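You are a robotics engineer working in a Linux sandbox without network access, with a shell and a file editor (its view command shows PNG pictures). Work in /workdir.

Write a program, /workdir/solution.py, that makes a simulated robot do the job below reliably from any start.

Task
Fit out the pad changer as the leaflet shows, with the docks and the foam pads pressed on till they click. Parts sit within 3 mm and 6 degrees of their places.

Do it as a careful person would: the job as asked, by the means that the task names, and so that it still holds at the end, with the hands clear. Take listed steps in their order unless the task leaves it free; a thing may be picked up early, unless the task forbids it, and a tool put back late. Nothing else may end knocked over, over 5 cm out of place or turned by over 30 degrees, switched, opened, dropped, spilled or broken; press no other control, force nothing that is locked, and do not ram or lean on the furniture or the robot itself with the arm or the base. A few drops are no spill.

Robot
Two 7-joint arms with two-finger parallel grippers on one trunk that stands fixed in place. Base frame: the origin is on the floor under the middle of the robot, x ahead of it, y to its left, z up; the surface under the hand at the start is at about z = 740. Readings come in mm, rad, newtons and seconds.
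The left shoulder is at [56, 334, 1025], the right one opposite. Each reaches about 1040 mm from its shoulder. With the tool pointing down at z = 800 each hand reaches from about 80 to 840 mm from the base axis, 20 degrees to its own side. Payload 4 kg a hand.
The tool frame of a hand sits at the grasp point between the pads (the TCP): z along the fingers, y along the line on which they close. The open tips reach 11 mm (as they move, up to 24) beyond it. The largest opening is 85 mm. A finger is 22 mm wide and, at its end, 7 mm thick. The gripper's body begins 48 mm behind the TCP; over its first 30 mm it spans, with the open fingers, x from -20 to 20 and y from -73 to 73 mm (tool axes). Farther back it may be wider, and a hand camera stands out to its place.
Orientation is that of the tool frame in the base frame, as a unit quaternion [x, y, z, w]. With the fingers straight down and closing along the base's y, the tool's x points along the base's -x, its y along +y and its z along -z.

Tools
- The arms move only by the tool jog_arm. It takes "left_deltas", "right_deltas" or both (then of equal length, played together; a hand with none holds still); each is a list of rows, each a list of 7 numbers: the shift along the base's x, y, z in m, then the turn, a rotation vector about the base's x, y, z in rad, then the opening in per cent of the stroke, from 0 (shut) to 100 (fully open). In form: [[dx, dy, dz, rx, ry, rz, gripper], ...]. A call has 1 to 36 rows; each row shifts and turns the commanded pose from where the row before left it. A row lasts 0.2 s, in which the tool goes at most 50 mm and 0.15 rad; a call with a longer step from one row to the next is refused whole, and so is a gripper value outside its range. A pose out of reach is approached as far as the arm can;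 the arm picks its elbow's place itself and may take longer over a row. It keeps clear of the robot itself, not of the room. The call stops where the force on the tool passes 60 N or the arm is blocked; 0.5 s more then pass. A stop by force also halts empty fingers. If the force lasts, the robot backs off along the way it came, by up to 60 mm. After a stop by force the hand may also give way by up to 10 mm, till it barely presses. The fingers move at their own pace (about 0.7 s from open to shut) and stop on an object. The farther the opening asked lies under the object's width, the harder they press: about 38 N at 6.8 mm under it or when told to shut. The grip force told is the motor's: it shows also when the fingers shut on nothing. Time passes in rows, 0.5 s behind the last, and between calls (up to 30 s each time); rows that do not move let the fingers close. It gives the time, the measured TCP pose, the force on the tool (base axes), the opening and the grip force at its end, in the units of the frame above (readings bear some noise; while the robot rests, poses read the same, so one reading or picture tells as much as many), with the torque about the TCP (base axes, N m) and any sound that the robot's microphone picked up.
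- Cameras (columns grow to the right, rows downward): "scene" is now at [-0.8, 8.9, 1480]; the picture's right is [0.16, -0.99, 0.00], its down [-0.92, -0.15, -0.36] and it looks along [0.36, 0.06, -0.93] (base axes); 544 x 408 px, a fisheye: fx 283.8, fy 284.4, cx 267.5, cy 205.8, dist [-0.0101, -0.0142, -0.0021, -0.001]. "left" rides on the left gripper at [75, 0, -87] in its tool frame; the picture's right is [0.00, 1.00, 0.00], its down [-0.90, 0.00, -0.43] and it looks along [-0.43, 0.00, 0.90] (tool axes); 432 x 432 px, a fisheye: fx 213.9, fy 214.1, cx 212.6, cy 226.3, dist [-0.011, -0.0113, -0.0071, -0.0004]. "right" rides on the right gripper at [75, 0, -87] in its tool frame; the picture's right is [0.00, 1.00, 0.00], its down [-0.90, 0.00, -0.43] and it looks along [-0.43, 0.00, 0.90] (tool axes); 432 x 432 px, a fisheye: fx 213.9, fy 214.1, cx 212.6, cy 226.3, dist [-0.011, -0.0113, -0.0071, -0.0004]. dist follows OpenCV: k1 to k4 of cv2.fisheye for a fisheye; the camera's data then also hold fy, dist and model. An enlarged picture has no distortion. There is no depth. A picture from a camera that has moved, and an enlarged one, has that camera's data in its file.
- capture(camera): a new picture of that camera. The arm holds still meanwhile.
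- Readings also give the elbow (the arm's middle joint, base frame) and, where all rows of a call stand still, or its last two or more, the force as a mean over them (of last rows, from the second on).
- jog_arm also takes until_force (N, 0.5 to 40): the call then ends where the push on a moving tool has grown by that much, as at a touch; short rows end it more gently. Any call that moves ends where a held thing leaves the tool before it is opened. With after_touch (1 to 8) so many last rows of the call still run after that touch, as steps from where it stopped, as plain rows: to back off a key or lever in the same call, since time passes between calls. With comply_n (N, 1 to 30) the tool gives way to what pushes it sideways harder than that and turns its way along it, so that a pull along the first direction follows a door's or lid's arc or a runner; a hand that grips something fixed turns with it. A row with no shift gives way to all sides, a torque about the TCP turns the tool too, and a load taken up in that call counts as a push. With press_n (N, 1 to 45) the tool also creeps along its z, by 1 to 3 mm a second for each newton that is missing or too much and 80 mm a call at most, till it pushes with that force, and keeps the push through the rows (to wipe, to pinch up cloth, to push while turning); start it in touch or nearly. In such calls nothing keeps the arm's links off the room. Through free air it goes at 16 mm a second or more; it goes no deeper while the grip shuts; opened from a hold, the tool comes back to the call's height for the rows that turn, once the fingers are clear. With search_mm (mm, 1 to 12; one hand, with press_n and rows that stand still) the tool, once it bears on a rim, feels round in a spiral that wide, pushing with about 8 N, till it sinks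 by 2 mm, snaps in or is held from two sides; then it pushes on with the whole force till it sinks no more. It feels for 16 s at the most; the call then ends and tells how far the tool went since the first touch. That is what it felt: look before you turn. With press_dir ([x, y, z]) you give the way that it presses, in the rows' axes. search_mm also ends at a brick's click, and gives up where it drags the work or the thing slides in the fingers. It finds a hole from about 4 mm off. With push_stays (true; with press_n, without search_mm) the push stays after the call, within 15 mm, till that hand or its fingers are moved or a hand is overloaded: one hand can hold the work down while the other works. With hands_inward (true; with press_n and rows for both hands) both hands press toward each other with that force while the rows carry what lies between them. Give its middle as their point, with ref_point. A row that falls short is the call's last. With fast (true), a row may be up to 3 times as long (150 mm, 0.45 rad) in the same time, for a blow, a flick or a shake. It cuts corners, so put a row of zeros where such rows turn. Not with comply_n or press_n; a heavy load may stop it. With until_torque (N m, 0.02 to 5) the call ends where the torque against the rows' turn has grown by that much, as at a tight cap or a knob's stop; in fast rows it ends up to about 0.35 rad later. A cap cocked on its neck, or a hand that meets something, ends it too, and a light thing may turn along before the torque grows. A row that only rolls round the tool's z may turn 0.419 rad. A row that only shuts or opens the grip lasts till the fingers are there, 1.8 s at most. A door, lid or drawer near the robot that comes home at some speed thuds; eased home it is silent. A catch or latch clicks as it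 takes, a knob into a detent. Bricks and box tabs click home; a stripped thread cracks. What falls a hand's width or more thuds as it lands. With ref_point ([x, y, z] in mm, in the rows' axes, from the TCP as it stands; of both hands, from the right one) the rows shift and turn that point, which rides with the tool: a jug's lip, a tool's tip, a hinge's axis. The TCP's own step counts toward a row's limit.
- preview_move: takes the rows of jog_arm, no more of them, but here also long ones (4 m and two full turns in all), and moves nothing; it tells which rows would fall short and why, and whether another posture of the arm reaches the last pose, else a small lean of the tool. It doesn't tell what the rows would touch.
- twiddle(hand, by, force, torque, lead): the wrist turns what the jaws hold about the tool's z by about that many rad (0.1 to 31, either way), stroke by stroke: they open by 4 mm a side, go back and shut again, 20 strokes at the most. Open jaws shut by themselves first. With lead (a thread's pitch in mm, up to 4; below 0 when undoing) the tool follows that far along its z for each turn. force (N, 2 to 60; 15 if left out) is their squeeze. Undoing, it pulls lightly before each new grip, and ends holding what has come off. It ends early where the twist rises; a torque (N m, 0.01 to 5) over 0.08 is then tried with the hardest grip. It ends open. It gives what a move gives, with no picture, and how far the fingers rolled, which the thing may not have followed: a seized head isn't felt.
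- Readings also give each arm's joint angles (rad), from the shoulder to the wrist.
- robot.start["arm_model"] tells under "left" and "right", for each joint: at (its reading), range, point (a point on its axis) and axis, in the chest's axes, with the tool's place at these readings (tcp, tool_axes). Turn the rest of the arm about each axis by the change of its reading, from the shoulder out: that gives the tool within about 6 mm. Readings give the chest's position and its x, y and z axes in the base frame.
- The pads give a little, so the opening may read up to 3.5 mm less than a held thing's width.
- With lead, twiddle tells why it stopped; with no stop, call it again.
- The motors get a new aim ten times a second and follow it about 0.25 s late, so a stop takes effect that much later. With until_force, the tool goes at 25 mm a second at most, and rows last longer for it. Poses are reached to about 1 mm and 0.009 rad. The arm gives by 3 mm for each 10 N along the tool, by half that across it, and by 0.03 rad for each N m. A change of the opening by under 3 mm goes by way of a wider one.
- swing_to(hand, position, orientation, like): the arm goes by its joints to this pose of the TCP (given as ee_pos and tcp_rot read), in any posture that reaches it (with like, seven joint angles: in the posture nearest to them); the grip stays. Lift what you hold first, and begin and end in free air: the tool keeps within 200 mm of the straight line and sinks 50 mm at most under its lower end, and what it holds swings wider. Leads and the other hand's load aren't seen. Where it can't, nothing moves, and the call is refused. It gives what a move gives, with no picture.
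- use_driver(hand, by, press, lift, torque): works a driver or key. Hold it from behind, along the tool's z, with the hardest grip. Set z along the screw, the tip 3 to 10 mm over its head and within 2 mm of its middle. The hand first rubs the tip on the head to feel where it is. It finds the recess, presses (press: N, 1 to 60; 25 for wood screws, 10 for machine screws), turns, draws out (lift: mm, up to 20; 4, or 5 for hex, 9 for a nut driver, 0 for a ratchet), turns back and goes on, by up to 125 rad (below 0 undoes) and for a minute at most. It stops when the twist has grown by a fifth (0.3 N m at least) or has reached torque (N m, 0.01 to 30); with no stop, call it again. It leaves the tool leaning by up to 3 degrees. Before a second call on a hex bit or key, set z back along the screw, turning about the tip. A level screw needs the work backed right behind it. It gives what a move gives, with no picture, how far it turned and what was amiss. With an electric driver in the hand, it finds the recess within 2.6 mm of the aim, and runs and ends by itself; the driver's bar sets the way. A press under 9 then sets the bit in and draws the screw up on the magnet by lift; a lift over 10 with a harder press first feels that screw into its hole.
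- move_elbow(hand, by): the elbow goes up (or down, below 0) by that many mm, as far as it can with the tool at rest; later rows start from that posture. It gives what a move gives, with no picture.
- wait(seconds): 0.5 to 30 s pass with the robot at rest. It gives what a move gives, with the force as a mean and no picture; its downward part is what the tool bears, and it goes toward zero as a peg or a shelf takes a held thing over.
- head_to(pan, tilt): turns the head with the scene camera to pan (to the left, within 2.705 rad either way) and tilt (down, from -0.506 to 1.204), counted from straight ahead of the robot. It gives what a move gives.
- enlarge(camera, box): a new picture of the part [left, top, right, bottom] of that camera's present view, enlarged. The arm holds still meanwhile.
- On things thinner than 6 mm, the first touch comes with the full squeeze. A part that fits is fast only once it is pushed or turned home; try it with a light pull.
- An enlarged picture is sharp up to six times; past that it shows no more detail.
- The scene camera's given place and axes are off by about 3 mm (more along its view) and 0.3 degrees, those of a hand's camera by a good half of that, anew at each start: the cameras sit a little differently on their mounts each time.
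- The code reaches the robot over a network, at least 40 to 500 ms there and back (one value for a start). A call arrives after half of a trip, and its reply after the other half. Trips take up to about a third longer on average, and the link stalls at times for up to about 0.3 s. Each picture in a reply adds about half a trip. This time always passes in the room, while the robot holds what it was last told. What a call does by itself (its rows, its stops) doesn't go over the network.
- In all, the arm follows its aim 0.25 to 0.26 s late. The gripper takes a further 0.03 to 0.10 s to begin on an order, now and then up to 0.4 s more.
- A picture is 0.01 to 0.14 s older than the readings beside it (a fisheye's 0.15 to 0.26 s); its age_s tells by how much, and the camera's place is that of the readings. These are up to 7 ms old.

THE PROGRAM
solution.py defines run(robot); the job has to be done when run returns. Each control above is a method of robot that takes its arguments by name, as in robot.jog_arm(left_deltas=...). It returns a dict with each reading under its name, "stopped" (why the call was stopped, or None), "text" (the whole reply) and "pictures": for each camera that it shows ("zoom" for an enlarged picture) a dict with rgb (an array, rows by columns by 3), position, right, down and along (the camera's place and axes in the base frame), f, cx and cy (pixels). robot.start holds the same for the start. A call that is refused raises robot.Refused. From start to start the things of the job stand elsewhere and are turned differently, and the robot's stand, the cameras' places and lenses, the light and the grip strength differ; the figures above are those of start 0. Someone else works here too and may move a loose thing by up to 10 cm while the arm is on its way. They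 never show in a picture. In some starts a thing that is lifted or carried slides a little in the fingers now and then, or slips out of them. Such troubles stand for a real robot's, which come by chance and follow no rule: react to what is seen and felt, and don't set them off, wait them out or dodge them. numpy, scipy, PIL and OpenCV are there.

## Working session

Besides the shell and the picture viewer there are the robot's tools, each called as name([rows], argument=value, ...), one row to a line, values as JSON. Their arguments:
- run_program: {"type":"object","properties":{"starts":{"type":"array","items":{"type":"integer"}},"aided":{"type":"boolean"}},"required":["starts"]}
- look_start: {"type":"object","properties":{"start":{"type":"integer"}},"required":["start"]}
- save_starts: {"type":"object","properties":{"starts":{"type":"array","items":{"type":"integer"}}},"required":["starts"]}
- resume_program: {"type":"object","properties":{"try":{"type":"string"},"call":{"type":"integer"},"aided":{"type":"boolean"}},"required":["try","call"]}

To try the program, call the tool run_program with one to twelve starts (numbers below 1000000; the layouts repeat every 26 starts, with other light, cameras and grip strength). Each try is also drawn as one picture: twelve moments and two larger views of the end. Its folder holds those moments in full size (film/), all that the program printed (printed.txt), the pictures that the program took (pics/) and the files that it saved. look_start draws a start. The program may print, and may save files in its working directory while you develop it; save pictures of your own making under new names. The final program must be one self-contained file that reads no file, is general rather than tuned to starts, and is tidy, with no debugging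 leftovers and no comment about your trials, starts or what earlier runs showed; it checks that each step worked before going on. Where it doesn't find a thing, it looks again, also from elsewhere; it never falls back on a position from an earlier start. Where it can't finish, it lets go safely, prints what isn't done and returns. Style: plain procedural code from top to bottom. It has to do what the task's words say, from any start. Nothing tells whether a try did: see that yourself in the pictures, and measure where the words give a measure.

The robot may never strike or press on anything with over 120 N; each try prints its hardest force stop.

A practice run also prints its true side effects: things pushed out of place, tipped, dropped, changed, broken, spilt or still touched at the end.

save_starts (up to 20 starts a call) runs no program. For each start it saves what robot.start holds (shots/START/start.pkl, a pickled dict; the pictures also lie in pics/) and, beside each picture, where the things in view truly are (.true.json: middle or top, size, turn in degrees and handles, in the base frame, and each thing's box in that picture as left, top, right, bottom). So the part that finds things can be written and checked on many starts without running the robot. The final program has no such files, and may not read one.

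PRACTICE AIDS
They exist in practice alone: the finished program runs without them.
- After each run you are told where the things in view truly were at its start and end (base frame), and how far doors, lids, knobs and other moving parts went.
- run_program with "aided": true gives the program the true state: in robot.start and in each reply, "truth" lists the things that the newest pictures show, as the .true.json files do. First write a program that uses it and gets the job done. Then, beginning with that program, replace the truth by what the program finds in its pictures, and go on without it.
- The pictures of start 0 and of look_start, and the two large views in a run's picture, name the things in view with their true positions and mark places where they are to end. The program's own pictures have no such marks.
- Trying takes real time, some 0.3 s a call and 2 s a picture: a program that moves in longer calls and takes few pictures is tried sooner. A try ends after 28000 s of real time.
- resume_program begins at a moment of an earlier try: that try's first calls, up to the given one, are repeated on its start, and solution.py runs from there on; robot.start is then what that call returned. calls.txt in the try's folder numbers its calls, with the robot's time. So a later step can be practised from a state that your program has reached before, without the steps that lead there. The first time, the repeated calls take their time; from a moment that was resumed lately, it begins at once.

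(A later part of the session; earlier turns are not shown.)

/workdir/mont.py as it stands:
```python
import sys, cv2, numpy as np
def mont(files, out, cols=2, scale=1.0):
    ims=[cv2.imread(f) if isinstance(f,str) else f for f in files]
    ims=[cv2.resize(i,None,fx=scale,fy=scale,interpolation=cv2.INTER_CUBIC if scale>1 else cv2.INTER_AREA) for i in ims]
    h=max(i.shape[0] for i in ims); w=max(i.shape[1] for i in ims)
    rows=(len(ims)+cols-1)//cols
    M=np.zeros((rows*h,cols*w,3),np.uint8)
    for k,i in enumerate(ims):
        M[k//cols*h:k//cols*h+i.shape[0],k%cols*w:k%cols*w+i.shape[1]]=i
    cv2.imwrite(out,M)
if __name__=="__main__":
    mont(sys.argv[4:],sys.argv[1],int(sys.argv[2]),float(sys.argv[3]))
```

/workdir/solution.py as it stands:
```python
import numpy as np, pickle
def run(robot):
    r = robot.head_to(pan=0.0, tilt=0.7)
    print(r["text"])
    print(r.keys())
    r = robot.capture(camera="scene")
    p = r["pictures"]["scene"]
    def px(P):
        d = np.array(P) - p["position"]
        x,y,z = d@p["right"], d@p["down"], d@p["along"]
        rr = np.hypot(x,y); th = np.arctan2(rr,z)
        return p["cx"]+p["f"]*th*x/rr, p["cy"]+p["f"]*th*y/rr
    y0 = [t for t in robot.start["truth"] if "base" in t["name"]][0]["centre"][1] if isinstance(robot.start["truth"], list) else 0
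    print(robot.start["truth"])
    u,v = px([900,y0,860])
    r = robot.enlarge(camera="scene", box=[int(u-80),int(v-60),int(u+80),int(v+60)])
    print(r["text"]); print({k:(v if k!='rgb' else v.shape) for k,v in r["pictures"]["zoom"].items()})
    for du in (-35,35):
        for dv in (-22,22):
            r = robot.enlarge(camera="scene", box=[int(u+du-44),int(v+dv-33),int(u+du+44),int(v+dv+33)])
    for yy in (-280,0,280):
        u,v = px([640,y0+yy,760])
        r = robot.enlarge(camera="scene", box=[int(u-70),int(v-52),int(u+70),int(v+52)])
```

View /workdir/v/a.png

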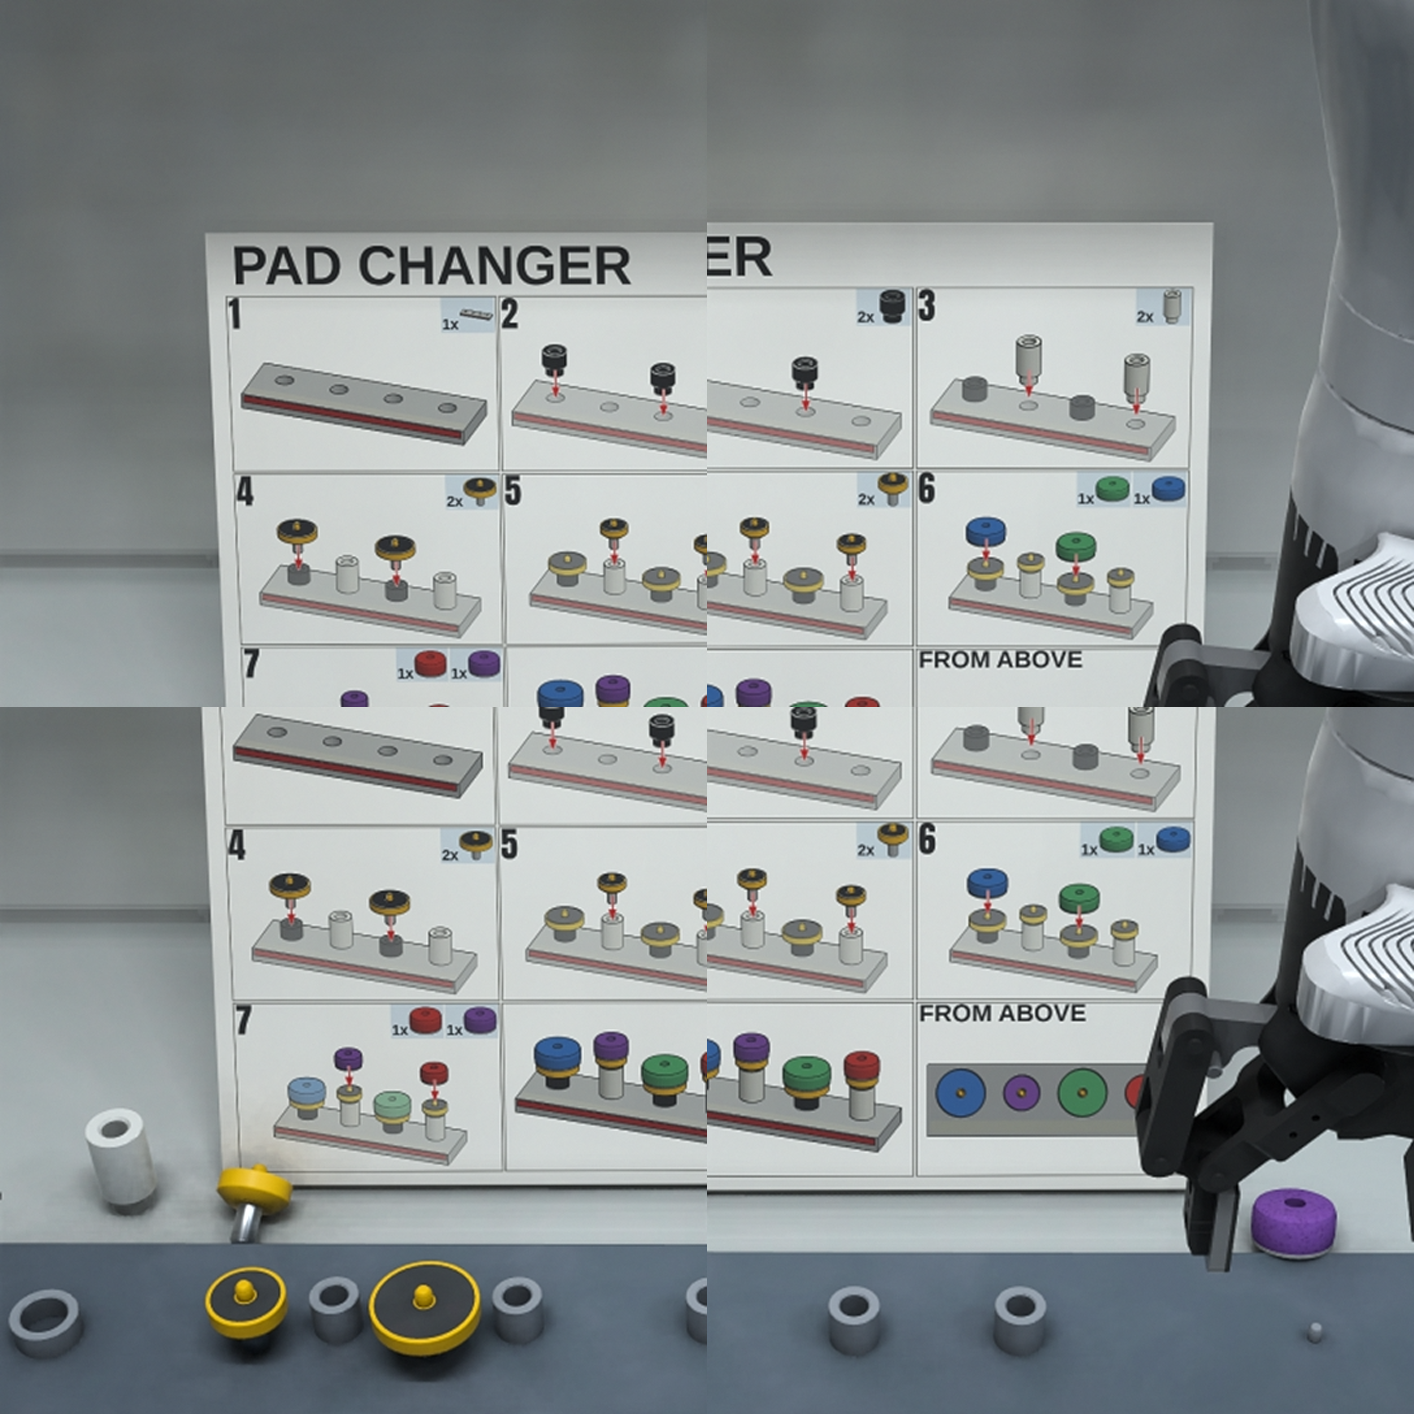

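View /workdir/v/b.png

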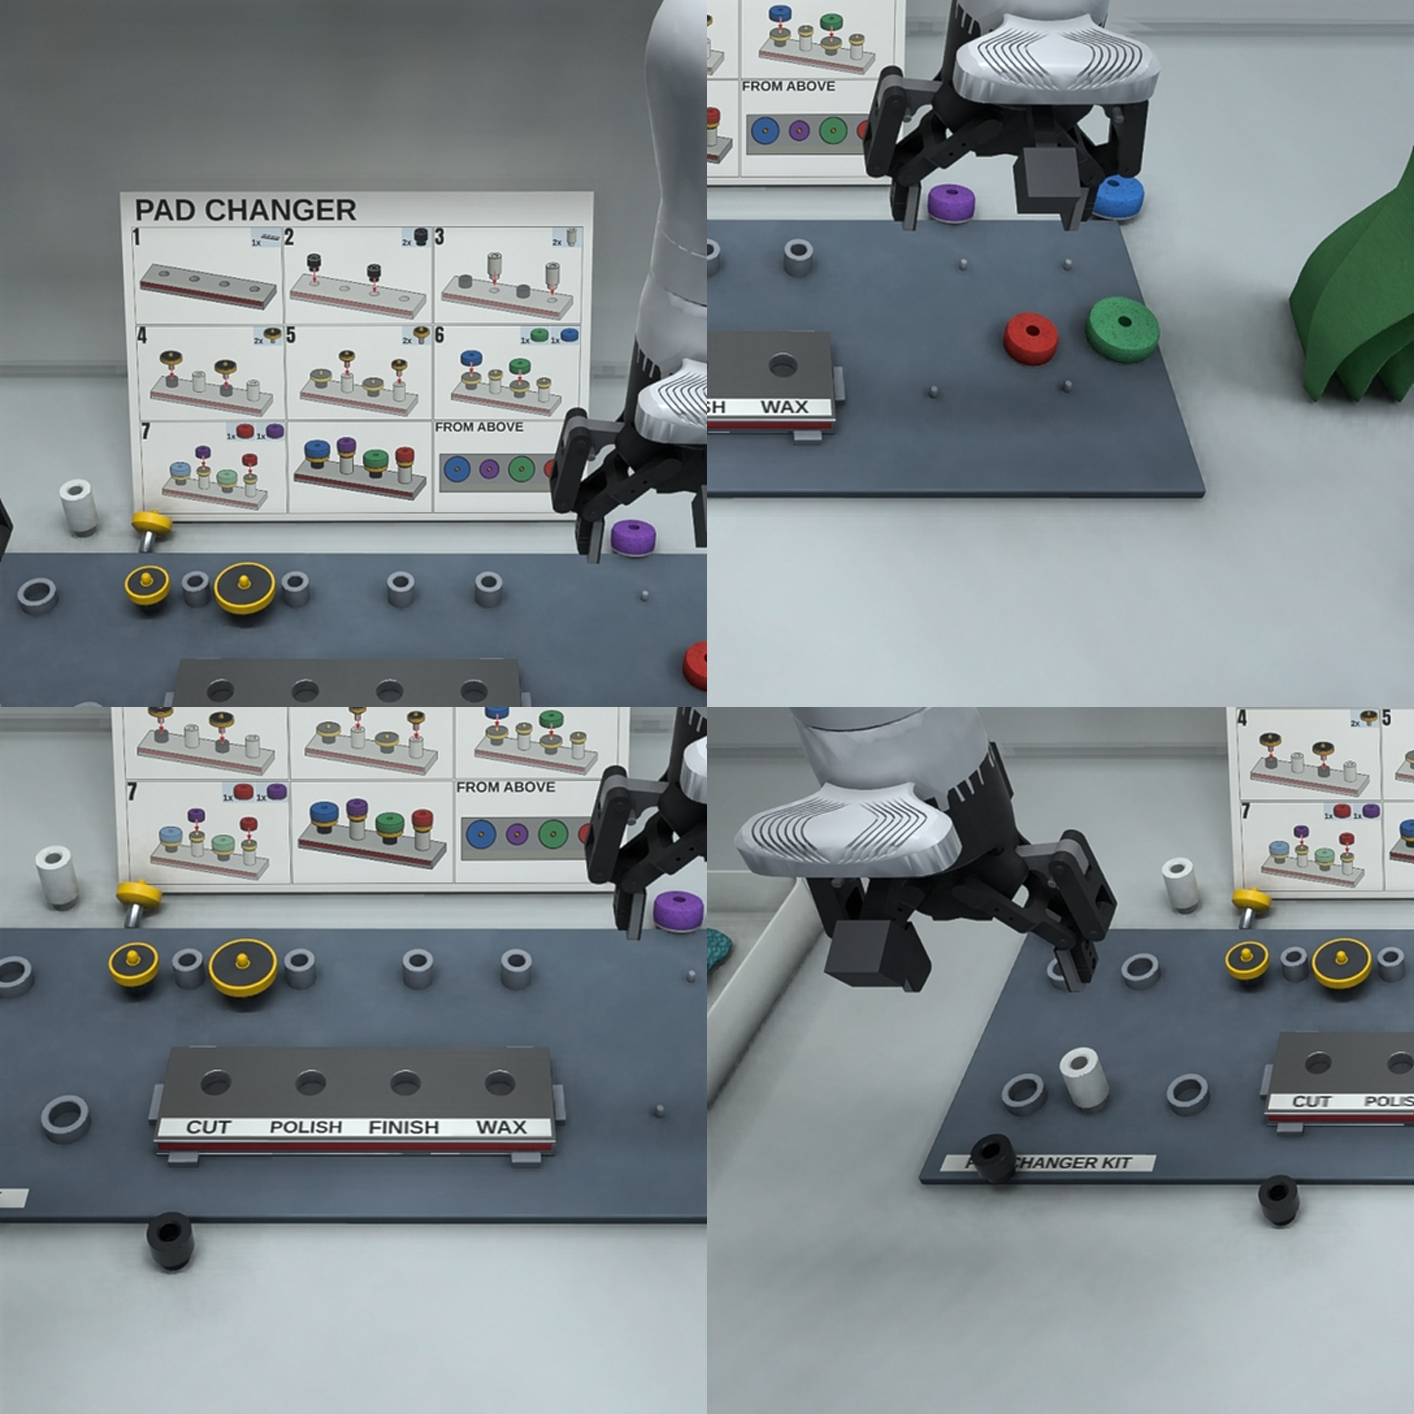

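```bash
cd /workdir; cat > truth.py <<'EOF'
import json,glob
def truth(s):
    out={}
    for c in ("scene","left","right"):
        for t in json.load(open(f"shots/{s}/pics/000_{c}.true.json"))["things"]:
            out[(t["name"],tuple(t["centre"]))]=t
    return list(out.values())
if __name__=="__main__":
    import sys,pickle
    for s in map(int,sys.argv[1:]):
        st=pickle.load(open(f"shots/{s}/start.pkl","rb"))
        print("start",s, st["left_ee_pos"],st["right_ee_pos"],st["chest position"],st["head pan, tilt"])
        for t in sorted(truth(s),key=lambda t:t["name"]):
            print("   %-24s"%t["name"],t["centre"],t["size"],"yaw",t["yaw"],"tilt",t["tilt"],t["foot_top_z"])
EOF
python3 truth.py 1 2 3 4 5 6 7 8 9 10 11 12; python3 mont.py v/a.png 3 1 $(for i in 1 2 3 4 5 6 7 8 9 10 11 12; do echo shots/$i/pics/000_scene.png; done)
```

```text
start 1 [442.9, 123.9, 1054.6] [541.2, -317.2, 1001.4] [0.2, -0.1, 1024.7] [-0.211, 0.864]
   blue spot pad            [784.0, -307.0, 756.0] [54.0, 54.0, 20.0] yaw 135.0 tilt 13 [737.0, 774.0]
   green spot pad           [664.0, -387.0, 760.0] [54.0, 54.0, 20.0] yaw 61.0 tilt 0 [750.0, 770.0]
   large backing plate      [478.0, 17.0, 761.0] [50.0, 50.0, 42.0] yaw 55.0 tilt 0 [740.0, 782.0]
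   large backing plate      [494.0, 157.0, 761.0] [50.0, 50.0, 42.0] yaw -65.0 tilt 0 [740.0, 782.0]
   pad changer base         [590.0, -45.0, 759.0] [270.0, 80.0, 18.0] yaw -90.0 tilt 0 [750.0, 768.0]
   pad changer kit board    [635.0, -45.0, 756.0] [780.0, 260.0, 32.0] yaw -90.0 tilt 0 [740.0, 772.0]
   purple spot pad          [581.0, -315.0, 760.0] [40.0, 40.0, 20.0] yaw -168.0 tilt 0 [750.0, 770.0]
   red spot pad             [773.0, -399.0, 757.0] [40.0, 40.0, 20.0] yaw 18.0 tilt 25 [738.0, 777.0]
   short dock               [737.0, 92.0, 765.0] [28.0, 28.0, 30.0] yaw 28.0 tilt 0 [750.0, 780.0]
   short dock               [609.0, 280.0, 765.0] [28.0, 28.0, 30.0] yaw -105.0 tilt 0 [750.0, 780.0]
   small backing plate      [517.0, -169.0, 771.0] [36.0, 36.0, 42.0] yaw -87.0 tilt 0 [750.0, 792.0]
   small backing plate      [527.0, -246.0, 771.0] [36.0, 36.0, 42.0] yaw 8.0 tilt 0 [750.0, 792.0]
   tall dock                [646.0, 189.0, 776.0] [28.0, 28.0, 52.0] yaw -45.0 tilt 0 [750.0, 802.0]
   tall dock                [761.0, 375.0, 754.0] [28.0, 28.0, 52.0] yaw 180.0 tilt 90 [737.0, 770.0]
start 2 [544.0, 312.6, 998.2] [513.6, -177.8, 1038.2] [-0.1, 0.1, 1024.7] [-0.127, 0.883]
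   blue spot pad            [490.0, -169.0, 756.0] [54.0, 54.0, 20.0] yaw 153.0 tilt 14 [738.0, 775.0]
   green spot pad           [792.0, -320.0, 750.0] [54.0, 54.0, 20.0] yaw -132.0 tilt 0 [740.0, 760.0]
   large backing plate      [670.0, 334.0, 771.0] [50.0, 50.0, 42.0] yaw 61.0 tilt 0 [750.0, 792.0]
   large backing plate      [793.0, 188.0, 757.0] [50.0, 50.0, 42.0] yaw -113.0 tilt 51 [721.0, 792.0]
   pad changer base         [590.0, 5.0, 759.0] [270.0, 80.0, 18.0] yaw -90.0 tilt 0 [750.0, 768.0]
   pad changer kit board    [635.0, 5.0, 756.0] [780.0, 260.0, 32.0] yaw -90.0 tilt 0 [740.0, 772.0]
   purple spot pad          [666.0, -313.0, 760.0] [40.0, 40.0, 20.0] yaw 12.0 tilt 0 [750.0, 770.0]
   red spot pad             [718.0, -408.0, 750.0] [40.0, 40.0, 20.0] yaw -167.0 tilt 0 [740.0, 760.0]
   short dock               [756.0, 337.0, 765.0] [28.0, 28.0, 30.0] yaw 136.0 tilt 0 [750.0, 780.0]
   short dock               [823.0, 415.0, 755.0] [28.0, 28.0, 30.0] yaw 120.0 tilt 180 [740.0, 770.0]
   small backing plate      [750.0, -184.0, 771.0] [36.0, 36.0, 42.0] yaw 90.0 tilt 0 [750.0, 792.0]
   small backing plate      [708.0, -70.0, 771.0] [36.0, 36.0, 42.0] yaw 91.0 tilt 0 [750.0, 792.0]
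   tall dock                [690.0, 218.0, 776.0] [28.0, 28.0, 52.0] yaw -42.0 tilt 0 [750.0, 802.0]
   tall dock                [494.0, 258.0, 766.0] [28.0, 28.0, 52.0] yaw 88.0 tilt 0 [740.0, 792.0]
start 3 [439.1, 136.5, 1049.8] [477.7, -259.6, 1085.3] [0.0, 0.0, 1024.7] [-0.106, 0.656]
   blue spot pad            [703.0, -509.0, 755.0] [54.0, 54.0, 20.0] yaw -147.0 tilt 12 [738.0, 773.0]
   green spot pad           [486.0, -294.0, 756.0] [54.0, 54.0, 20.0] yaw -113.0 tilt 13 [738.0, 774.0]
   large backing plate      [674.0, -72.0, 771.0] [50.0, 50.0, 42.0] yaw 21.0 tilt 0 [750.0, 792.0]
   large backing plate      [588.0, 304.0, 761.0] [50.0, 50.0, 42.0] yaw -121.0 tilt 0 [740.0, 782.0]
   pad changer base         [590.0, -95.0, 759.0] [270.0, 80.0, 18.0] yaw -90.0 tilt 0 [750.0, 768.0]
   pad changer kit board    [635.0, -95.0, 756.0] [780.0, 260.0, 32.0] yaw -90.0 tilt 0 [740.0, 772.0]
   purple spot pad          [747.0, -288.0, 760.0] [40.0, 40.0, 20.0] yaw -92.0 tilt 0 [750.0, 770.0]
   red spot pad             [771.0, -141.0, 758.0] [40.0, 40.0, 20.0] yaw 169.0 tilt 28 [738.0, 778.0]
   short dock               [627.0, 117.0, 765.0] [28.0, 28.0, 30.0] yaw -105.0 tilt 0 [750.0, 780.0]
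   short dock               [723.0, 109.0, 765.0] [28.0, 28.0, 30.0] yaw -167.0 tilt 0 [750.0, 780.0]
   small backing plate      [682.0, -189.0, 771.0] [36.0, 36.0, 42.0] yaw -179.0 tilt 0 [750.0, 792.0]
   small backing plate      [517.0, 118.0, 771.0] [36.0, 36.0, 42.0] yaw 98.0 tilt 0 [750.0, 792.0]
   tall dock                [477.0, 45.0, 766.0] [28.0, 28.0, 52.0] yaw -128.0 tilt 0 [740.0, 792.0]
   tall dock                [792.0, 209.0, 754.0] [28.0, 28.0, 52.0] yaw 104.0 tilt 90 [737.0, 770.0]
start 4 [509.6, 189.0, 1023.3] [496.0, -221.6, 998.6] [0.3, 0.1, 1024.7] [-0.122, 0.677]
   blue spot pad            [794.0, -252.0, 760.0] [54.0, 54.0, 20.0] yaw -16.0 tilt 0 [750.0, 770.0]
   green spot pad           [662.0, -300.0, 760.0] [54.0, 54.0, 20.0] yaw -124.0 tilt 0 [750.0, 770.0]
   large backing plate      [685.0, 216.0, 771.0] [50.0, 50.0, 42.0] yaw 123.0 tilt 0 [750.0, 792.0]
   large backing plate      [547.0, 48.0, 761.0] [50.0, 50.0, 42.0] yaw 147.0 tilt 0 [740.0, 782.0]
   pad changer base         [640.0, -45.0, 759.0] [270.0, 80.0, 18.0] yaw -90.0 tilt 0 [750.0, 768.0]
   pad changer kit board    [685.0, -45.0, 756.0] [780.0, 260.0, 32.0] yaw -90.0 tilt 0 [740.0, 772.0]
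   purple spot pad          [642.0, -432.0, 760.0] [40.0, 40.0, 20.0] yaw -119.0 tilt 0 [750.0, 770.0]
   red spot pad             [789.0, -148.0, 760.0] [40.0, 40.0, 20.0] yaw 40.0 tilt 0 [750.0, 770.0]
   short dock               [596.0, 269.0, 765.0] [28.0, 28.0, 30.0] yaw -179.0 tilt 0 [750.0, 780.0]
   short dock               [776.0, 172.0, 765.0] [28.0, 28.0, 30.0] yaw -29.0 tilt 0 [750.0, 780.0]
   small backing plate      [562.0, -90.0, 771.0] [36.0, 36.0, 42.0] yaw -85.0 tilt 0 [750.0, 792.0]
   small backing plate      [562.0, -299.0, 771.0] [36.0, 36.0, 42.0] yaw 30.0 tilt 0 [750.0, 792.0]
   tall dock                [722.0, 343.0, 776.0] [28.0, 28.0, 52.0] yaw 75.0 tilt 0 [750.0, 802.0]
   tall dock                [684.0, 146.0, 776.0] [28.0, 28.0, 52.0] yaw 86.0 tilt 0 [750.0, 802.0]
start 5 [442.4, 125.6, 1064.1] [485.5, -244.6, 1070.2] [-0.1, 0.0, 1024.9] [-0.11, 0.745]
   blue spot pad            [770.0, -198.0, 759.0] [54.0, 54.0, 20.0] yaw 95.0 tilt 21 [739.0, 779.0]
   green spot pad           [743.0, -338.0, 760.0] [54.0, 54.0, 20.0] yaw -15.0 tilt 0 [750.0, 770.0]
   large backing plate      [491.0, -2.0, 761.0] [50.0, 50.0, 42.0] yaw -38.0 tilt 0 [740.0, 782.0]
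   large backing plate      [742.0, 211.0, 771.0] [50.0, 50.0, 42.0] yaw 32.0 tilt 0 [750.0, 792.0]
   pad changer base         [590.0, 5.0, 759.0] [270.0, 80.0, 18.0] yaw -90.0 tilt 0 [750.0, 768.0]
   pad changer kit board    [635.0, 5.0, 756.0] [780.0, 260.0, 32.0] yaw -90.0 tilt 0 [740.0, 772.0]
   purple spot pad          [568.0, -391.0, 758.0] [40.0, 40.0, 20.0] yaw -160.0 tilt 28 [737.0, 779.0]
   red spot pad             [495.0, -330.0, 757.0] [40.0, 40.0, 20.0] yaw 92.0 tilt 22 [740.0, 774.0]
   short dock               [519.0, 144.0, 765.0] [28.0, 28.0, 30.0] yaw -118.0 tilt 0 [750.0, 780.0]
   short dock               [543.0, 425.0, 755.0] [28.0, 28.0, 30.0] yaw -17.0 tilt 0 [740.0, 770.0]
   small backing plate      [639.0, -318.0, 771.0] [36.0, 36.0, 42.0] yaw 118.0 tilt 0 [750.0, 792.0]
   small backing plate      [483.0, -128.0, 754.0] [36.0, 36.0, 42.0] yaw -79.0 tilt 63 [723.0, 785.0]
   tall dock                [635.0, 307.0, 776.0] [28.0, 28.0, 52.0] yaw 103.0 tilt 0 [750.0, 802.0]
   tall dock                [798.0, 314.0, 766.0] [28.0, 28.0, 52.0] yaw 5.0 tilt 0 [740.0, 792.0]
start 6 [529.5, 121.6, 991.4] [468.5, -275.7, 1014.2] [-0.2, 0.1, 1024.8] [-0.469, 1.201]
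   blue spot pad            [648.0, -362.0, 760.0] [54.0, 54.0, 20.0] yaw 36.0 tilt 0 [750.0, 770.0]
   green spot pad           [523.0, -454.0, 760.0] [54.0, 54.0, 20.0] yaw 143.0 tilt 0 [750.0, 770.0]
   large backing plate      [641.0, 253.0, 771.0] [50.0, 50.0, 42.0] yaw -39.0 tilt 0 [750.0, 792.0]
   large backing plate      [729.0, 328.0, 761.0] [50.0, 50.0, 42.0] yaw -147.0 tilt 0 [740.0, 782.0]
   pad changer base         [590.0, -95.0, 759.0] [270.0, 80.0, 18.0] yaw -90.0 tilt 0 [750.0, 768.0]
   pad changer kit board    [635.0, -95.0, 756.0] [780.0, 260.0, 32.0] yaw -90.0 tilt 0 [740.0, 772.0]
   pad changer leaflet      [892.0, -66.0, 873.0] [420.0, 193.0, 265.0] yaw -92.0 tilt 0 [740.0, 1005.0]
   purple spot pad          [614.0, -501.0, 755.0] [40.0, 40.0, 20.0] yaw -121.0 tilt 17 [738.0, 773.0]
   red spot pad             [770.0, -482.0, 758.0] [40.0, 40.0, 20.0] yaw 113.0 tilt 29 [736.0, 780.0]
   short dock               [473.0, 283.0, 754.0] [28.0, 28.0, 30.0] yaw 86.0 tilt 69 [733.0, 775.0]
   short dock               [559.0, 159.0, 765.0] [28.0, 28.0, 30.0] yaw 143.0 tilt 0 [750.0, 780.0]
   small backing plate      [678.0, 3.0, 768.0] [36.0, 36.0, 42.0] yaw -40.0 tilt 90 [742.0, 793.0]
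   small backing plate      [783.0, -350.0, 761.0] [36.0, 36.0, 42.0] yaw -7.0 tilt 0 [740.0, 782.0]
   tall dock                [483.0, 52.0, 766.0] [28.0, 28.0, 52.0] yaw -113.0 tilt 0 [740.0, 792.0]
   tall dock                [678.0, 129.0, 776.0] [28.0, 28.0, 52.0] yaw 46.0 tilt 0 [750.0, 802.0]
start 7 [518.9, 446.3, 1041.8] [453.1, -78.0, 1033.1] [0.1, -0.0, 1024.8] [0.096, 0.532]
   blue spot pad            [777.0, -155.0, 757.0] [54.0, 54.0, 20.0] yaw 142.0 tilt 16 [737.0, 777.0]
   green spot pad           [707.0, -312.0, 755.0] [54.0, 54.0, 20.0] yaw -22.0 tilt 11 [738.0, 772.0]
   large backing plate      [728.0, 207.0, 771.0] [50.0, 50.0, 42.0] yaw 68.0 tilt 0 [750.0, 792.0]
   large backing plate      [491.0, 88.0, 761.0] [50.0, 50.0, 42.0] yaw 23.0 tilt 0 [740.0, 782.0]
   pad changer base         [590.0, 105.0, 759.0] [270.0, 80.0, 18.0] yaw -90.0 tilt 0 [750.0, 768.0]
   pad changer kit board    [635.0, 105.0, 756.0] [780.0, 260.0, 32.0] yaw -90.0 tilt 0 [740.0, 772.0]
   purple spot pad          [551.0, -158.0, 760.0] [40.0, 40.0, 20.0] yaw -167.0 tilt 0 [750.0, 770.0]
   red spot pad             [587.0, -305.0, 750.0] [40.0, 40.0, 20.0] yaw 140.0 tilt 0 [740.0, 760.0]
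   short dock               [520.0, 518.0, 755.0] [28.0, 28.0, 30.0] yaw 163.0 tilt 0 [740.0, 770.0]
   short dock               [626.0, 292.0, 765.0] [28.0, 28.0, 30.0] yaw -179.0 tilt 0 [750.0, 780.0]
   small backing plate      [706.0, -96.0, 771.0] [36.0, 36.0, 42.0] yaw 179.0 tilt 0 [750.0, 792.0]
   small backing plate      [703.0, 375.0, 771.0] [36.0, 36.0, 42.0] yaw 120.0 tilt 0 [750.0, 792.0]
   tall dock                [613.0, 389.0, 776.0] [28.0, 28.0, 52.0] yaw 69.0 tilt 0 [750.0, 802.0]
   tall dock                [513.0, 227.0, 776.0] [28.0, 28.0, 52.0] yaw -18.0 tilt 0 [750.0, 802.0]
start 8 [494.1, 460.5, 1023.2] [537.3, -80.6, 1011.3] [-0.2, 0.3, 1024.7] [-0.141, 0.635]
   blue spot pad            [552.0, -165.0, 760.0] [54.0, 54.0, 20.0] yaw 156.0 tilt 0 [750.0, 770.0]
   green spot pad           [657.0, -164.0, 760.0] [54.0, 54.0, 20.0] yaw -141.0 tilt 0 [750.0, 770.0]
   large backing plate      [779.0, 426.0, 761.0] [50.0, 50.0, 42.0] yaw -107.0 tilt 0 [740.0, 782.0]
   large backing plate      [496.0, 318.0, 761.0] [50.0, 50.0, 42.0] yaw 119.0 tilt 0 [740.0, 782.0]
   pad changer base         [590.0, 55.0, 759.0] [270.0, 80.0, 18.0] yaw -90.0 tilt 0 [750.0, 768.0]
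   pad changer kit board    [635.0, 55.0, 756.0] [780.0, 260.0, 32.0] yaw -90.0 tilt 0 [740.0, 772.0]
   pad changer leaflet      [889.0, 50.0, 873.0] [420.0, 193.0, 265.0] yaw -93.0 tilt 0 [740.0, 1005.0]
   purple spot pad          [582.0, -327.0, 760.0] [40.0, 40.0, 20.0] yaw -46.0 tilt 0 [750.0, 770.0]
   red spot pad             [775.0, -248.0, 757.0] [40.0, 40.0, 20.0] yaw 106.0 tilt 23 [738.0, 776.0]
   short dock               [707.0, 162.0, 765.0] [28.0, 28.0, 30.0] yaw 115.0 tilt 0 [750.0, 780.0]
   short dock               [697.0, 483.0, 754.0] [28.0, 28.0, 30.0] yaw -178.0 tilt 90 [737.0, 770.0]
   small backing plate      [484.0, -280.0, 754.0] [36.0, 36.0, 42.0] yaw -160.0 tilt 63 [726.0, 782.0]
   small backing plate      [668.0, 276.0, 771.0] [36.0, 36.0, 42.0] yaw 24.0 tilt 0 [750.0, 792.0]
   tall dock                [447.0, 391.0, 754.0] [28.0, 28.0, 52.0] yaw -96.0 tilt 90 [734.0, 773.0]
   tall dock                [735.0, 333.0, 776.0] [28.0, 28.0, 52.0] yaw -140.0 tilt 0 [750.0, 802.0]
start 9 [508.0, 192.7, 1026.4] [487.0, -241.4, 1070.8] [-0.0, -0.1, 1024.7] [-0.468, 0.63]
   blue spot pad            [700.0, -402.0, 760.0] [54.0, 54.0, 20.0] yaw 104.0 tilt 0 [750.0, 770.0]
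   green spot pad           [755.0, -195.0, 760.0] [54.0, 54.0, 20.0] yaw 45.0 tilt 0 [750.0, 770.0]
   large backing plate      [519.0, 171.0, 771.0] [50.0, 50.0, 42.0] yaw -176.0 tilt 0 [750.0, 792.0]
   large backing plate      [485.0, 31.0, 761.0] [50.0, 50.0, 42.0] yaw 69.0 tilt 0 [740.0, 782.0]
   pad changer base         [590.0, -95.0, 759.0] [270.0, 80.0, 18.0] yaw -90.0 tilt 0 [750.0, 768.0]
   pad changer kit board    [635.0, -95.0, 756.0] [780.0, 260.0, 32.0] yaw -90.0 tilt 0 [740.0, 772.0]
   purple spot pad          [832.0, -488.0, 750.0] [40.0, 40.0, 20.0] yaw 172.0 tilt 0 [740.0, 760.0]
   red spot pad             [636.0, -496.0, 756.0] [40.0, 40.0, 20.0] yaw -55.0 tilt 21 [737.0, 776.0]
   short dock               [759.0, 220.0, 765.0] [28.0, 28.0, 30.0] yaw -87.0 tilt 0 [750.0, 780.0]
   short dock               [630.0, 233.0, 765.0] [28.0, 28.0, 30.0] yaw -131.0 tilt 0 [750.0, 780.0]
   small backing plate      [493.0, -387.0, 761.0] [36.0, 36.0, 42.0] yaw -76.0 tilt 0 [740.0, 782.0]
   small backing plate      [485.0, -210.0, 761.0] [36.0, 36.0, 42.0] yaw -161.0 tilt 0 [740.0, 782.0]
   tall dock                [794.0, -14.0, 754.0] [28.0, 28.0, 52.0] yaw -89.0 tilt 90 [734.0, 773.0]
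   tall dock                [621.0, 158.0, 776.0] [28.0, 28.0, 52.0] yaw 81.0 tilt 0 [750.0, 802.0]
start 10 [456.3, 295.7, 1053.6] [372.7, -50.5, 1074.5] [-0.1, 0.0, 1024.9] [0.091, 0.721]
   blue spot pad            [757.0, 182.0, 760.0] [54.0, 54.0, 20.0] yaw 10.0 tilt 0 [750.0, 770.0]
   green spot pad           [757.0, -305.0, 756.0] [54.0, 54.0, 20.0] yaw -104.0 tilt 13 [739.0, 773.0]
   large backing plate      [732.0, 270.0, 771.0] [50.0, 50.0, 42.0] yaw 59.0 tilt 0 [750.0, 792.0]
   large backing plate      [564.0, 485.0, 771.0] [50.0, 50.0, 42.0] yaw -135.0 tilt 0 [750.0, 792.0]
   pad changer base         [590.0, 105.0, 759.0] [270.0, 80.0, 18.0] yaw -90.0 tilt 0 [750.0, 768.0]
   pad changer kit board    [635.0, 105.0, 756.0] [780.0, 260.0, 32.0] yaw -90.0 tilt 0 [740.0, 772.0]
   purple spot pad          [801.0, -157.0, 750.0] [40.0, 40.0, 20.0] yaw -132.0 tilt 0 [740.0, 760.0]
   red spot pad             [725.0, -40.0, 760.0] [40.0, 40.0, 20.0] yaw 58.0 tilt 0 [750.0, 770.0]
   short dock               [453.0, 67.0, 754.0] [28.0, 28.0, 30.0] yaw -88.0 tilt 90 [737.0, 770.0]
   short dock               [671.0, 482.0, 765.0] [28.0, 28.0, 30.0] yaw -173.0 tilt 0 [750.0, 780.0]
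   small backing plate      [598.0, -265.0, 771.0] [36.0, 36.0, 42.0] yaw 79.0 tilt 0 [750.0, 792.0]
   small backing plate      [478.0, 127.0, 761.0] [36.0, 36.0, 42.0] yaw 95.0 tilt 0 [740.0, 782.0]
   tall dock                [761.0, 366.0, 776.0] [28.0, 28.0, 52.0] yaw 93.0 tilt 0 [750.0, 802.0]
   tall dock                [513.0, 317.0, 776.0] [28.0, 28.0, 52.0] yaw -44.0 tilt 0 [750.0, 802.0]
start 11 [501.4, 209.2, 1013.9] [525.5, -137.5, 1015.6] [-0.1, 0.0, 1024.8] [0.119, 0.993]
   blue spot pad            [759.0, -276.0, 760.0] [54.0, 54.0, 20.0] yaw 101.0 tilt 0 [750.0, 770.0]
   green spot pad           [595.0, -400.0, 756.0] [54.0, 54.0, 20.0] yaw 72.0 tilt 15 [738.0, 775.0]
   large backing plate      [488.0, 206.0, 761.0] [50.0, 50.0, 42.0] yaw -37.0 tilt 0 [740.0, 782.0]
   large backing plate      [480.0, 80.0, 761.0] [50.0, 50.0, 42.0] yaw -136.0 tilt 0 [740.0, 782.0]
   pad changer base         [590.0, 5.0, 759.0] [270.0, 80.0, 18.0] yaw -90.0 tilt 0 [750.0, 768.0]
   pad changer kit board    [635.0, 5.0, 756.0] [780.0, 260.0, 32.0] yaw -90.0 tilt 0 [740.0, 772.0]
   pad changer leaflet      [901.0, -14.0, 873.0] [420.0, 193.0, 265.0] yaw -89.0 tilt 0 [740.0, 1005.0]
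   purple spot pad          [614.0, -310.0, 760.0] [40.0, 40.0, 20.0] yaw -24.0 tilt 0 [750.0, 770.0]
   red spot pad             [724.0, -356.0, 760.0] [40.0, 40.0, 20.0] yaw -147.0 tilt 0 [750.0, 770.0]
   short dock               [747.0, 183.0, 765.0] [28.0, 28.0, 30.0] yaw -127.0 tilt 0 [750.0, 780.0]
   short dock               [595.0, 264.0, 765.0] [28.0, 28.0, 30.0] yaw 66.0 tilt 0 [750.0, 780.0]
   small backing plate      [573.0, -246.0, 771.0] [36.0, 36.0, 42.0] yaw -14.0 tilt 0 [750.0, 792.0]
   small backing plate      [732.0, 25.0, 771.0] [36.0, 36.0, 42.0] yaw -23.0 tilt 0 [750.0, 792.0]
   tall dock                [674.0, 355.0, 776.0] [28.0, 28.0, 52.0] yaw 103.0 tilt 0 [750.0, 802.0]
   tall dock                [673.0, 418.0, 766.0] [28.0, 28.0, 52.0] yaw -6.0 tilt 0 [740.0, 792.0]
start 12 [518.3, 163.2, 1013.8] [476.9, -260.3, 1079.4] [-0.1, -0.0, 1024.8] [0.077, 1.009]
   blue spot pad            [783.0, -196.0, 756.0] [54.0, 54.0, 20.0] yaw -78.0 tilt 14 [739.0, 773.0]
   green spot pad           [512.0, -210.0, 760.0] [54.0, 54.0, 20.0] yaw -78.0 tilt 0 [750.0, 770.0]
   large backing plate      [691.0, -153.0, 771.0] [50.0, 50.0, 42.0] yaw 56.0 tilt 0 [750.0, 792.0]
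   large backing plate      [593.0, 383.0, 771.0] [50.0, 50.0, 42.0] yaw 80.0 tilt 0 [750.0, 792.0]
   pad changer base         [590.0, 105.0, 759.0] [270.0, 80.0, 18.0] yaw -90.0 tilt 0 [750.0, 768.0]
   pad changer kit board    [635.0, 105.0, 756.0] [780.0, 260.0, 32.0] yaw -90.0 tilt 0 [740.0, 772.0]
   pad changer leaflet      [908.0, 96.0, 873.0] [420.0, 193.0, 265.0] yaw -90.0 tilt 0 [740.0, 1005.0]
   purple spot pad          [657.0, -299.0, 756.0] [40.0, 40.0, 20.0] yaw 123.0 tilt 18 [738.0, 774.0]
   red spot pad             [516.0, -124.0, 760.0] [40.0, 40.0, 20.0] yaw -149.0 tilt 0 [750.0, 770.0]
   short dock               [699.0, 212.0, 765.0] [28.0, 28.0, 30.0] yaw -134.0 tilt 0 [750.0, 780.0]
   short dock               [572.0, 508.0, 755.0] [28.0, 28.0, 30.0] yaw 28.0 tilt 0 [740.0, 770.0]
   small backing plate      [773.0, 97.0, 761.0] [36.0, 36.0, 42.0] yaw -100.0 tilt 0 [740.0, 782.0]
   small backing plate      [761.0, -37.0, 771.0] [36.0, 36.0, 42.0] yaw 167.0 tilt 0 [750.0, 792.0]
   tall dock                [759.0, 252.0, 776.0] [28.0, 28.0, 52.0] yaw 155.0 tilt 0 [750.0, 802.0]
   tall dock                [494.0, 303.0, 766.0] [28.0, 28.0, 52.0] yaw -176.0 tilt 0 [740.0, 792.0]
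```

View /workdir/v/a.png

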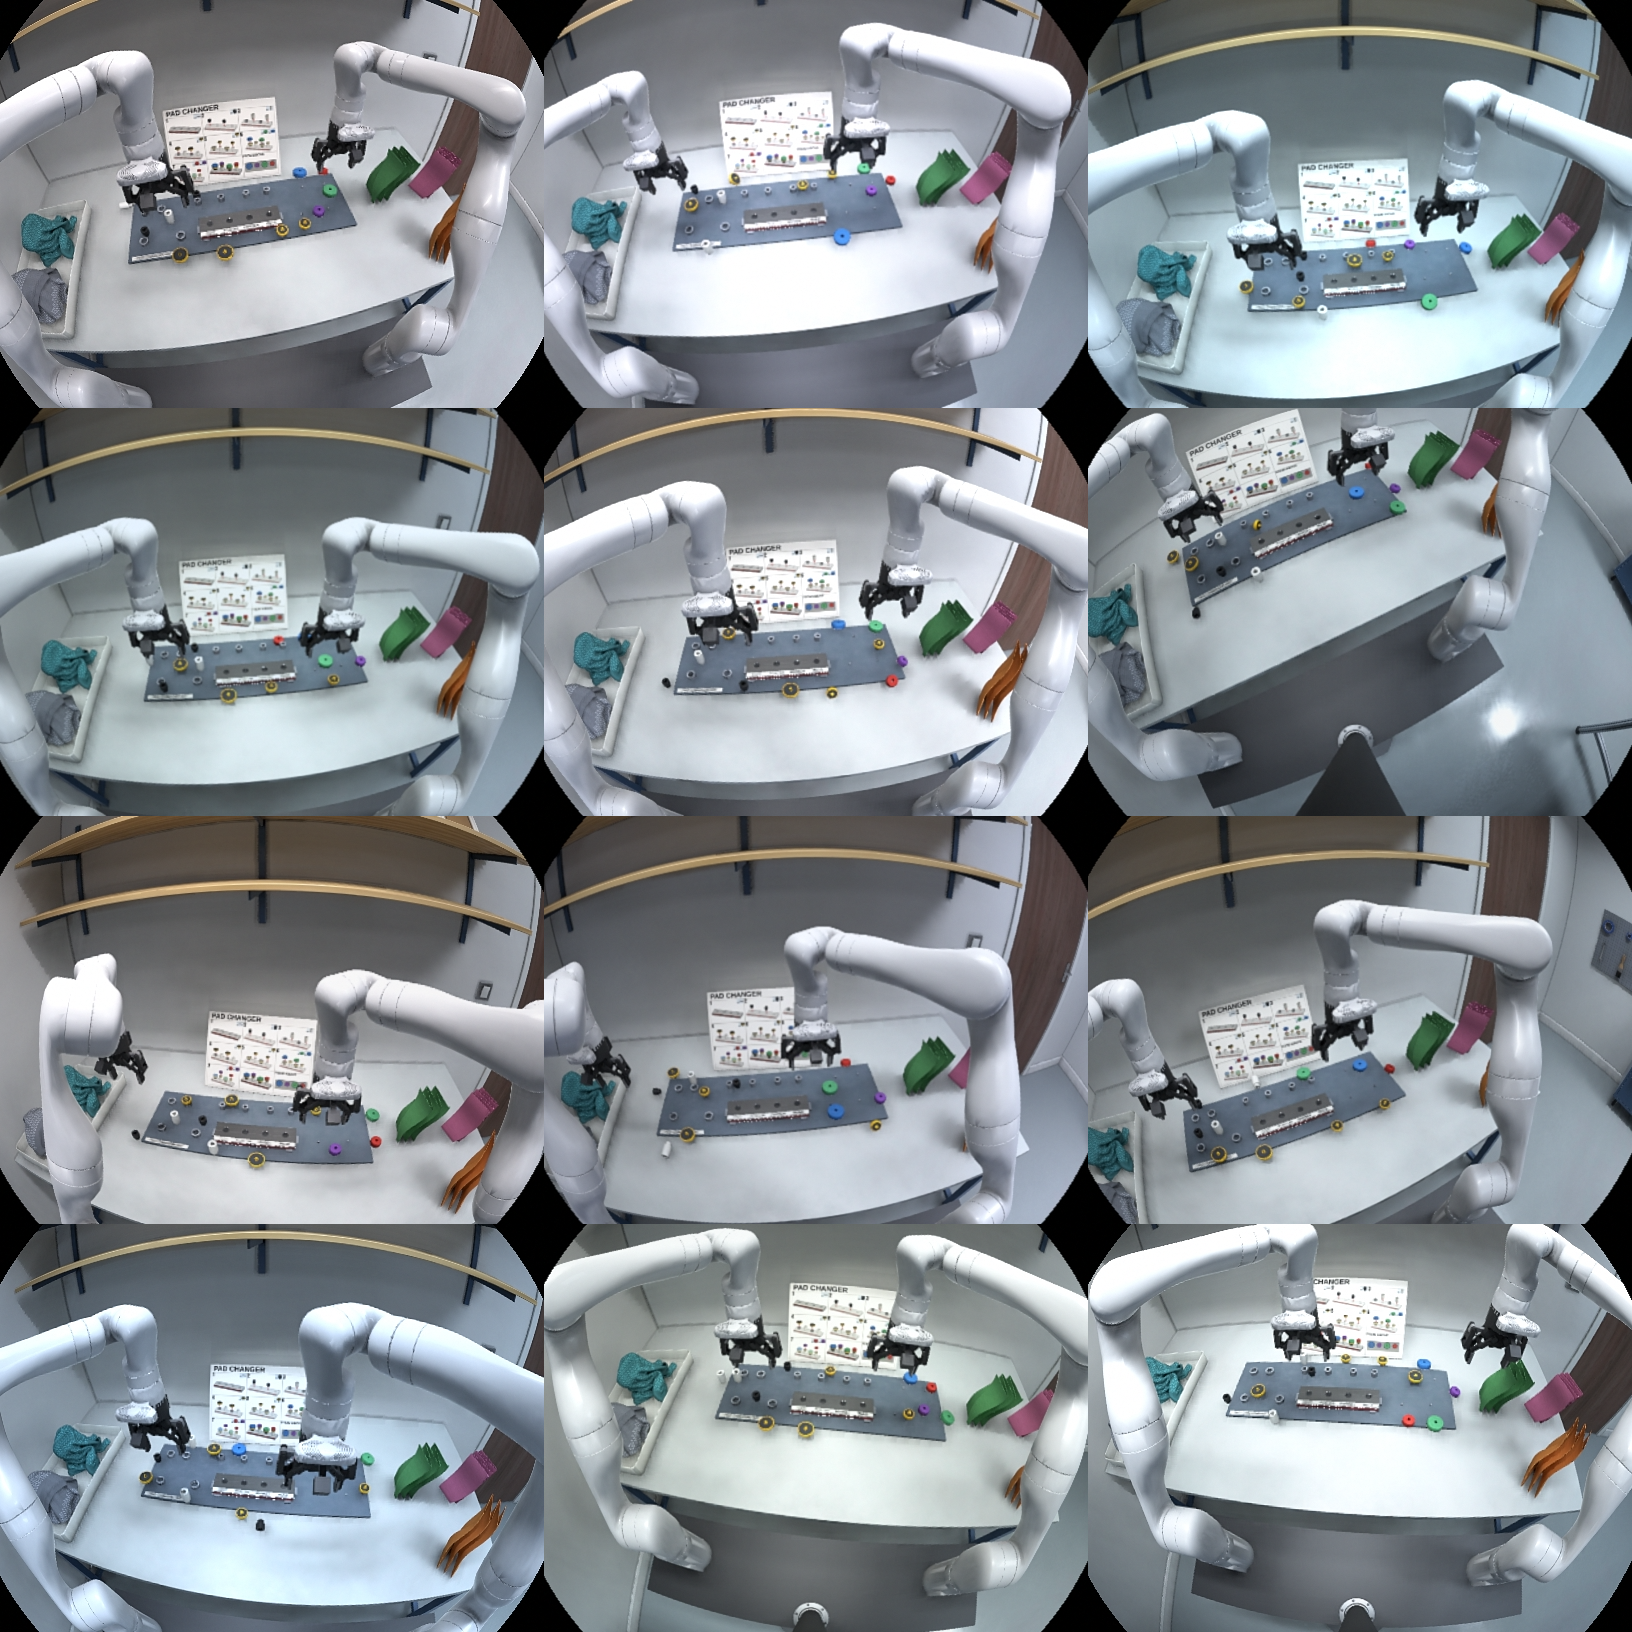

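```bash
cd /workdir; cat > lib0.py <<'EOF'
import numpy as np, pickle, time, cv2
from scipy.spatial.transform import Rotation as Rot
S={}
def upd(r):
    S.update({k:v for k,v in r.items() if k!="pictures"}); return r
def pose(h): return np.array(S[h+"_ee_pos"],float), Rot.from_quat(S[h+"_tcp_rot"]).as_matrix()
DOWN=np.diag([-1.,1,-1])
def orient(yaw=0,tilt=0):
    return Rot.from_euler("z",yaw,degrees=True).as_matrix()@Rot.from_euler("y",-tilt,degrees=True).as_matrix()@DOWN
G={"left":100,"right":100}
def move(robot,h,p,R=None,g=None,step=40,**kw):
    p0,R0=pose(h)
    if R is None: R=R0
    if g is not None: G[h]=g
    d=np.array(p)-p0; w=Rot.from_matrix(R@R0.T).as_rotvec()
    n=int(max(1,np.ceil(np.linalg.norm(d)/step),np.ceil(np.linalg.norm(w)/0.14)))
    rows=[[*(d/n/1000),*(w/n),G[h]]]*n
    for i in range(0,n,36):
        r=upd(robot.jog_arm(**{h+"_deltas":rows[i:i+36]},**kw))
    p1,R1=pose(h)
    print("move",h,np.round(p,1),"err",np.round(p1-p,2),np.round(Rot.from_matrix(R1@R.T).as_rotvec(),4),r["stopped"],"F",S[h+"_wrist_force"],"gap",S[h+"_finger_gap"],S[h+"_grasp_force"],"t",S["time"],list(r["pictures"]))
    return r
def zoom(robot,h,P,size=70):
    c=robot.start["pictures"][h]
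    p,R=pose(h)
    p0=np.array(robot.start[h+"_ee_pos"]);R0=Rot.from_quat(robot.start[h+"_tcp_rot"]).as_matrix()
    Q=p0+R0@R.T@(np.array(P)-p)
    d=Q-c["position"];x,y,z=d@c["right"],d@c["down"],d@c["along"]
    rr=np.hypot(x,y);th=np.arctan2(rr,z);k=c["dist"]
    td=th*(1+k[0]*th**2+k[1]*th**4+k[2]*th**6+k[3]*th**8)
    u,v=c["cx"]+c["f"]*td*x/rr,c["cy"]+c["fy"]*td*y/rr
    s=max(36,c["f"]*size/2/np.linalg.norm(d))
    return upd(robot.enlarge(camera=h,box=[int(u-s),int(v-s),int(u+s),int(v+s)]))
EOF
cat lib0.py - > solution.py <<'EOF'
def run(robot):
    upd(robot.start)
    t0=time.time()
    for h,P in (("left",[482,168,755]),("left",[573,331,776]),("left",[695,145,771]),("left",[698,227,771]),("right",[638,-306,760]),("right",[629,-234,760])):
        P=np.array(P,float)
        move(robot,h,[P[0],P[1],880],orient())
        r=move(robot,h,[P[0],P[1],830],orient())
        r=zoom(robot,h,P,80); print(r["text"][-200:], time.time()-t0)
        move(robot,h,[P[0],P[1],880],orient())
    print(r["text"])
    r=robot.capture(camera="right")
    move(robot,"right",[500,-300,1000],orient())
    move(robot,"left",[590,87,880],orient())
    r=move(robot,"left",[590,87,830],orient())
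    print(r["text"])
    zoom(robot,"left",[590,87,768],80)
    r=robot.capture(camera="left")
    move(robot,"left",[590,87,900],orient())
    move(robot,"left",[750,245,880],orient(0,15))
    zoom(robot,"left",[786,245,754],80)
    move(robot,"left",[750,300,880],orient(0,15))
    zoom(robot,"left",[802,309,766],80)
    print(robot.preview_move(left_deltas=[[0.2,0,0,0,0,0,100]]))
    move(robot,"left",[450,200,900],orient(0,0))
    move(robot,"left",[450,200,900],orient(0,0),g=0)
    print(robot.capture(camera="left")["text"])
    print(time.time()-t0)
EOF
```

```text
(no output)
```

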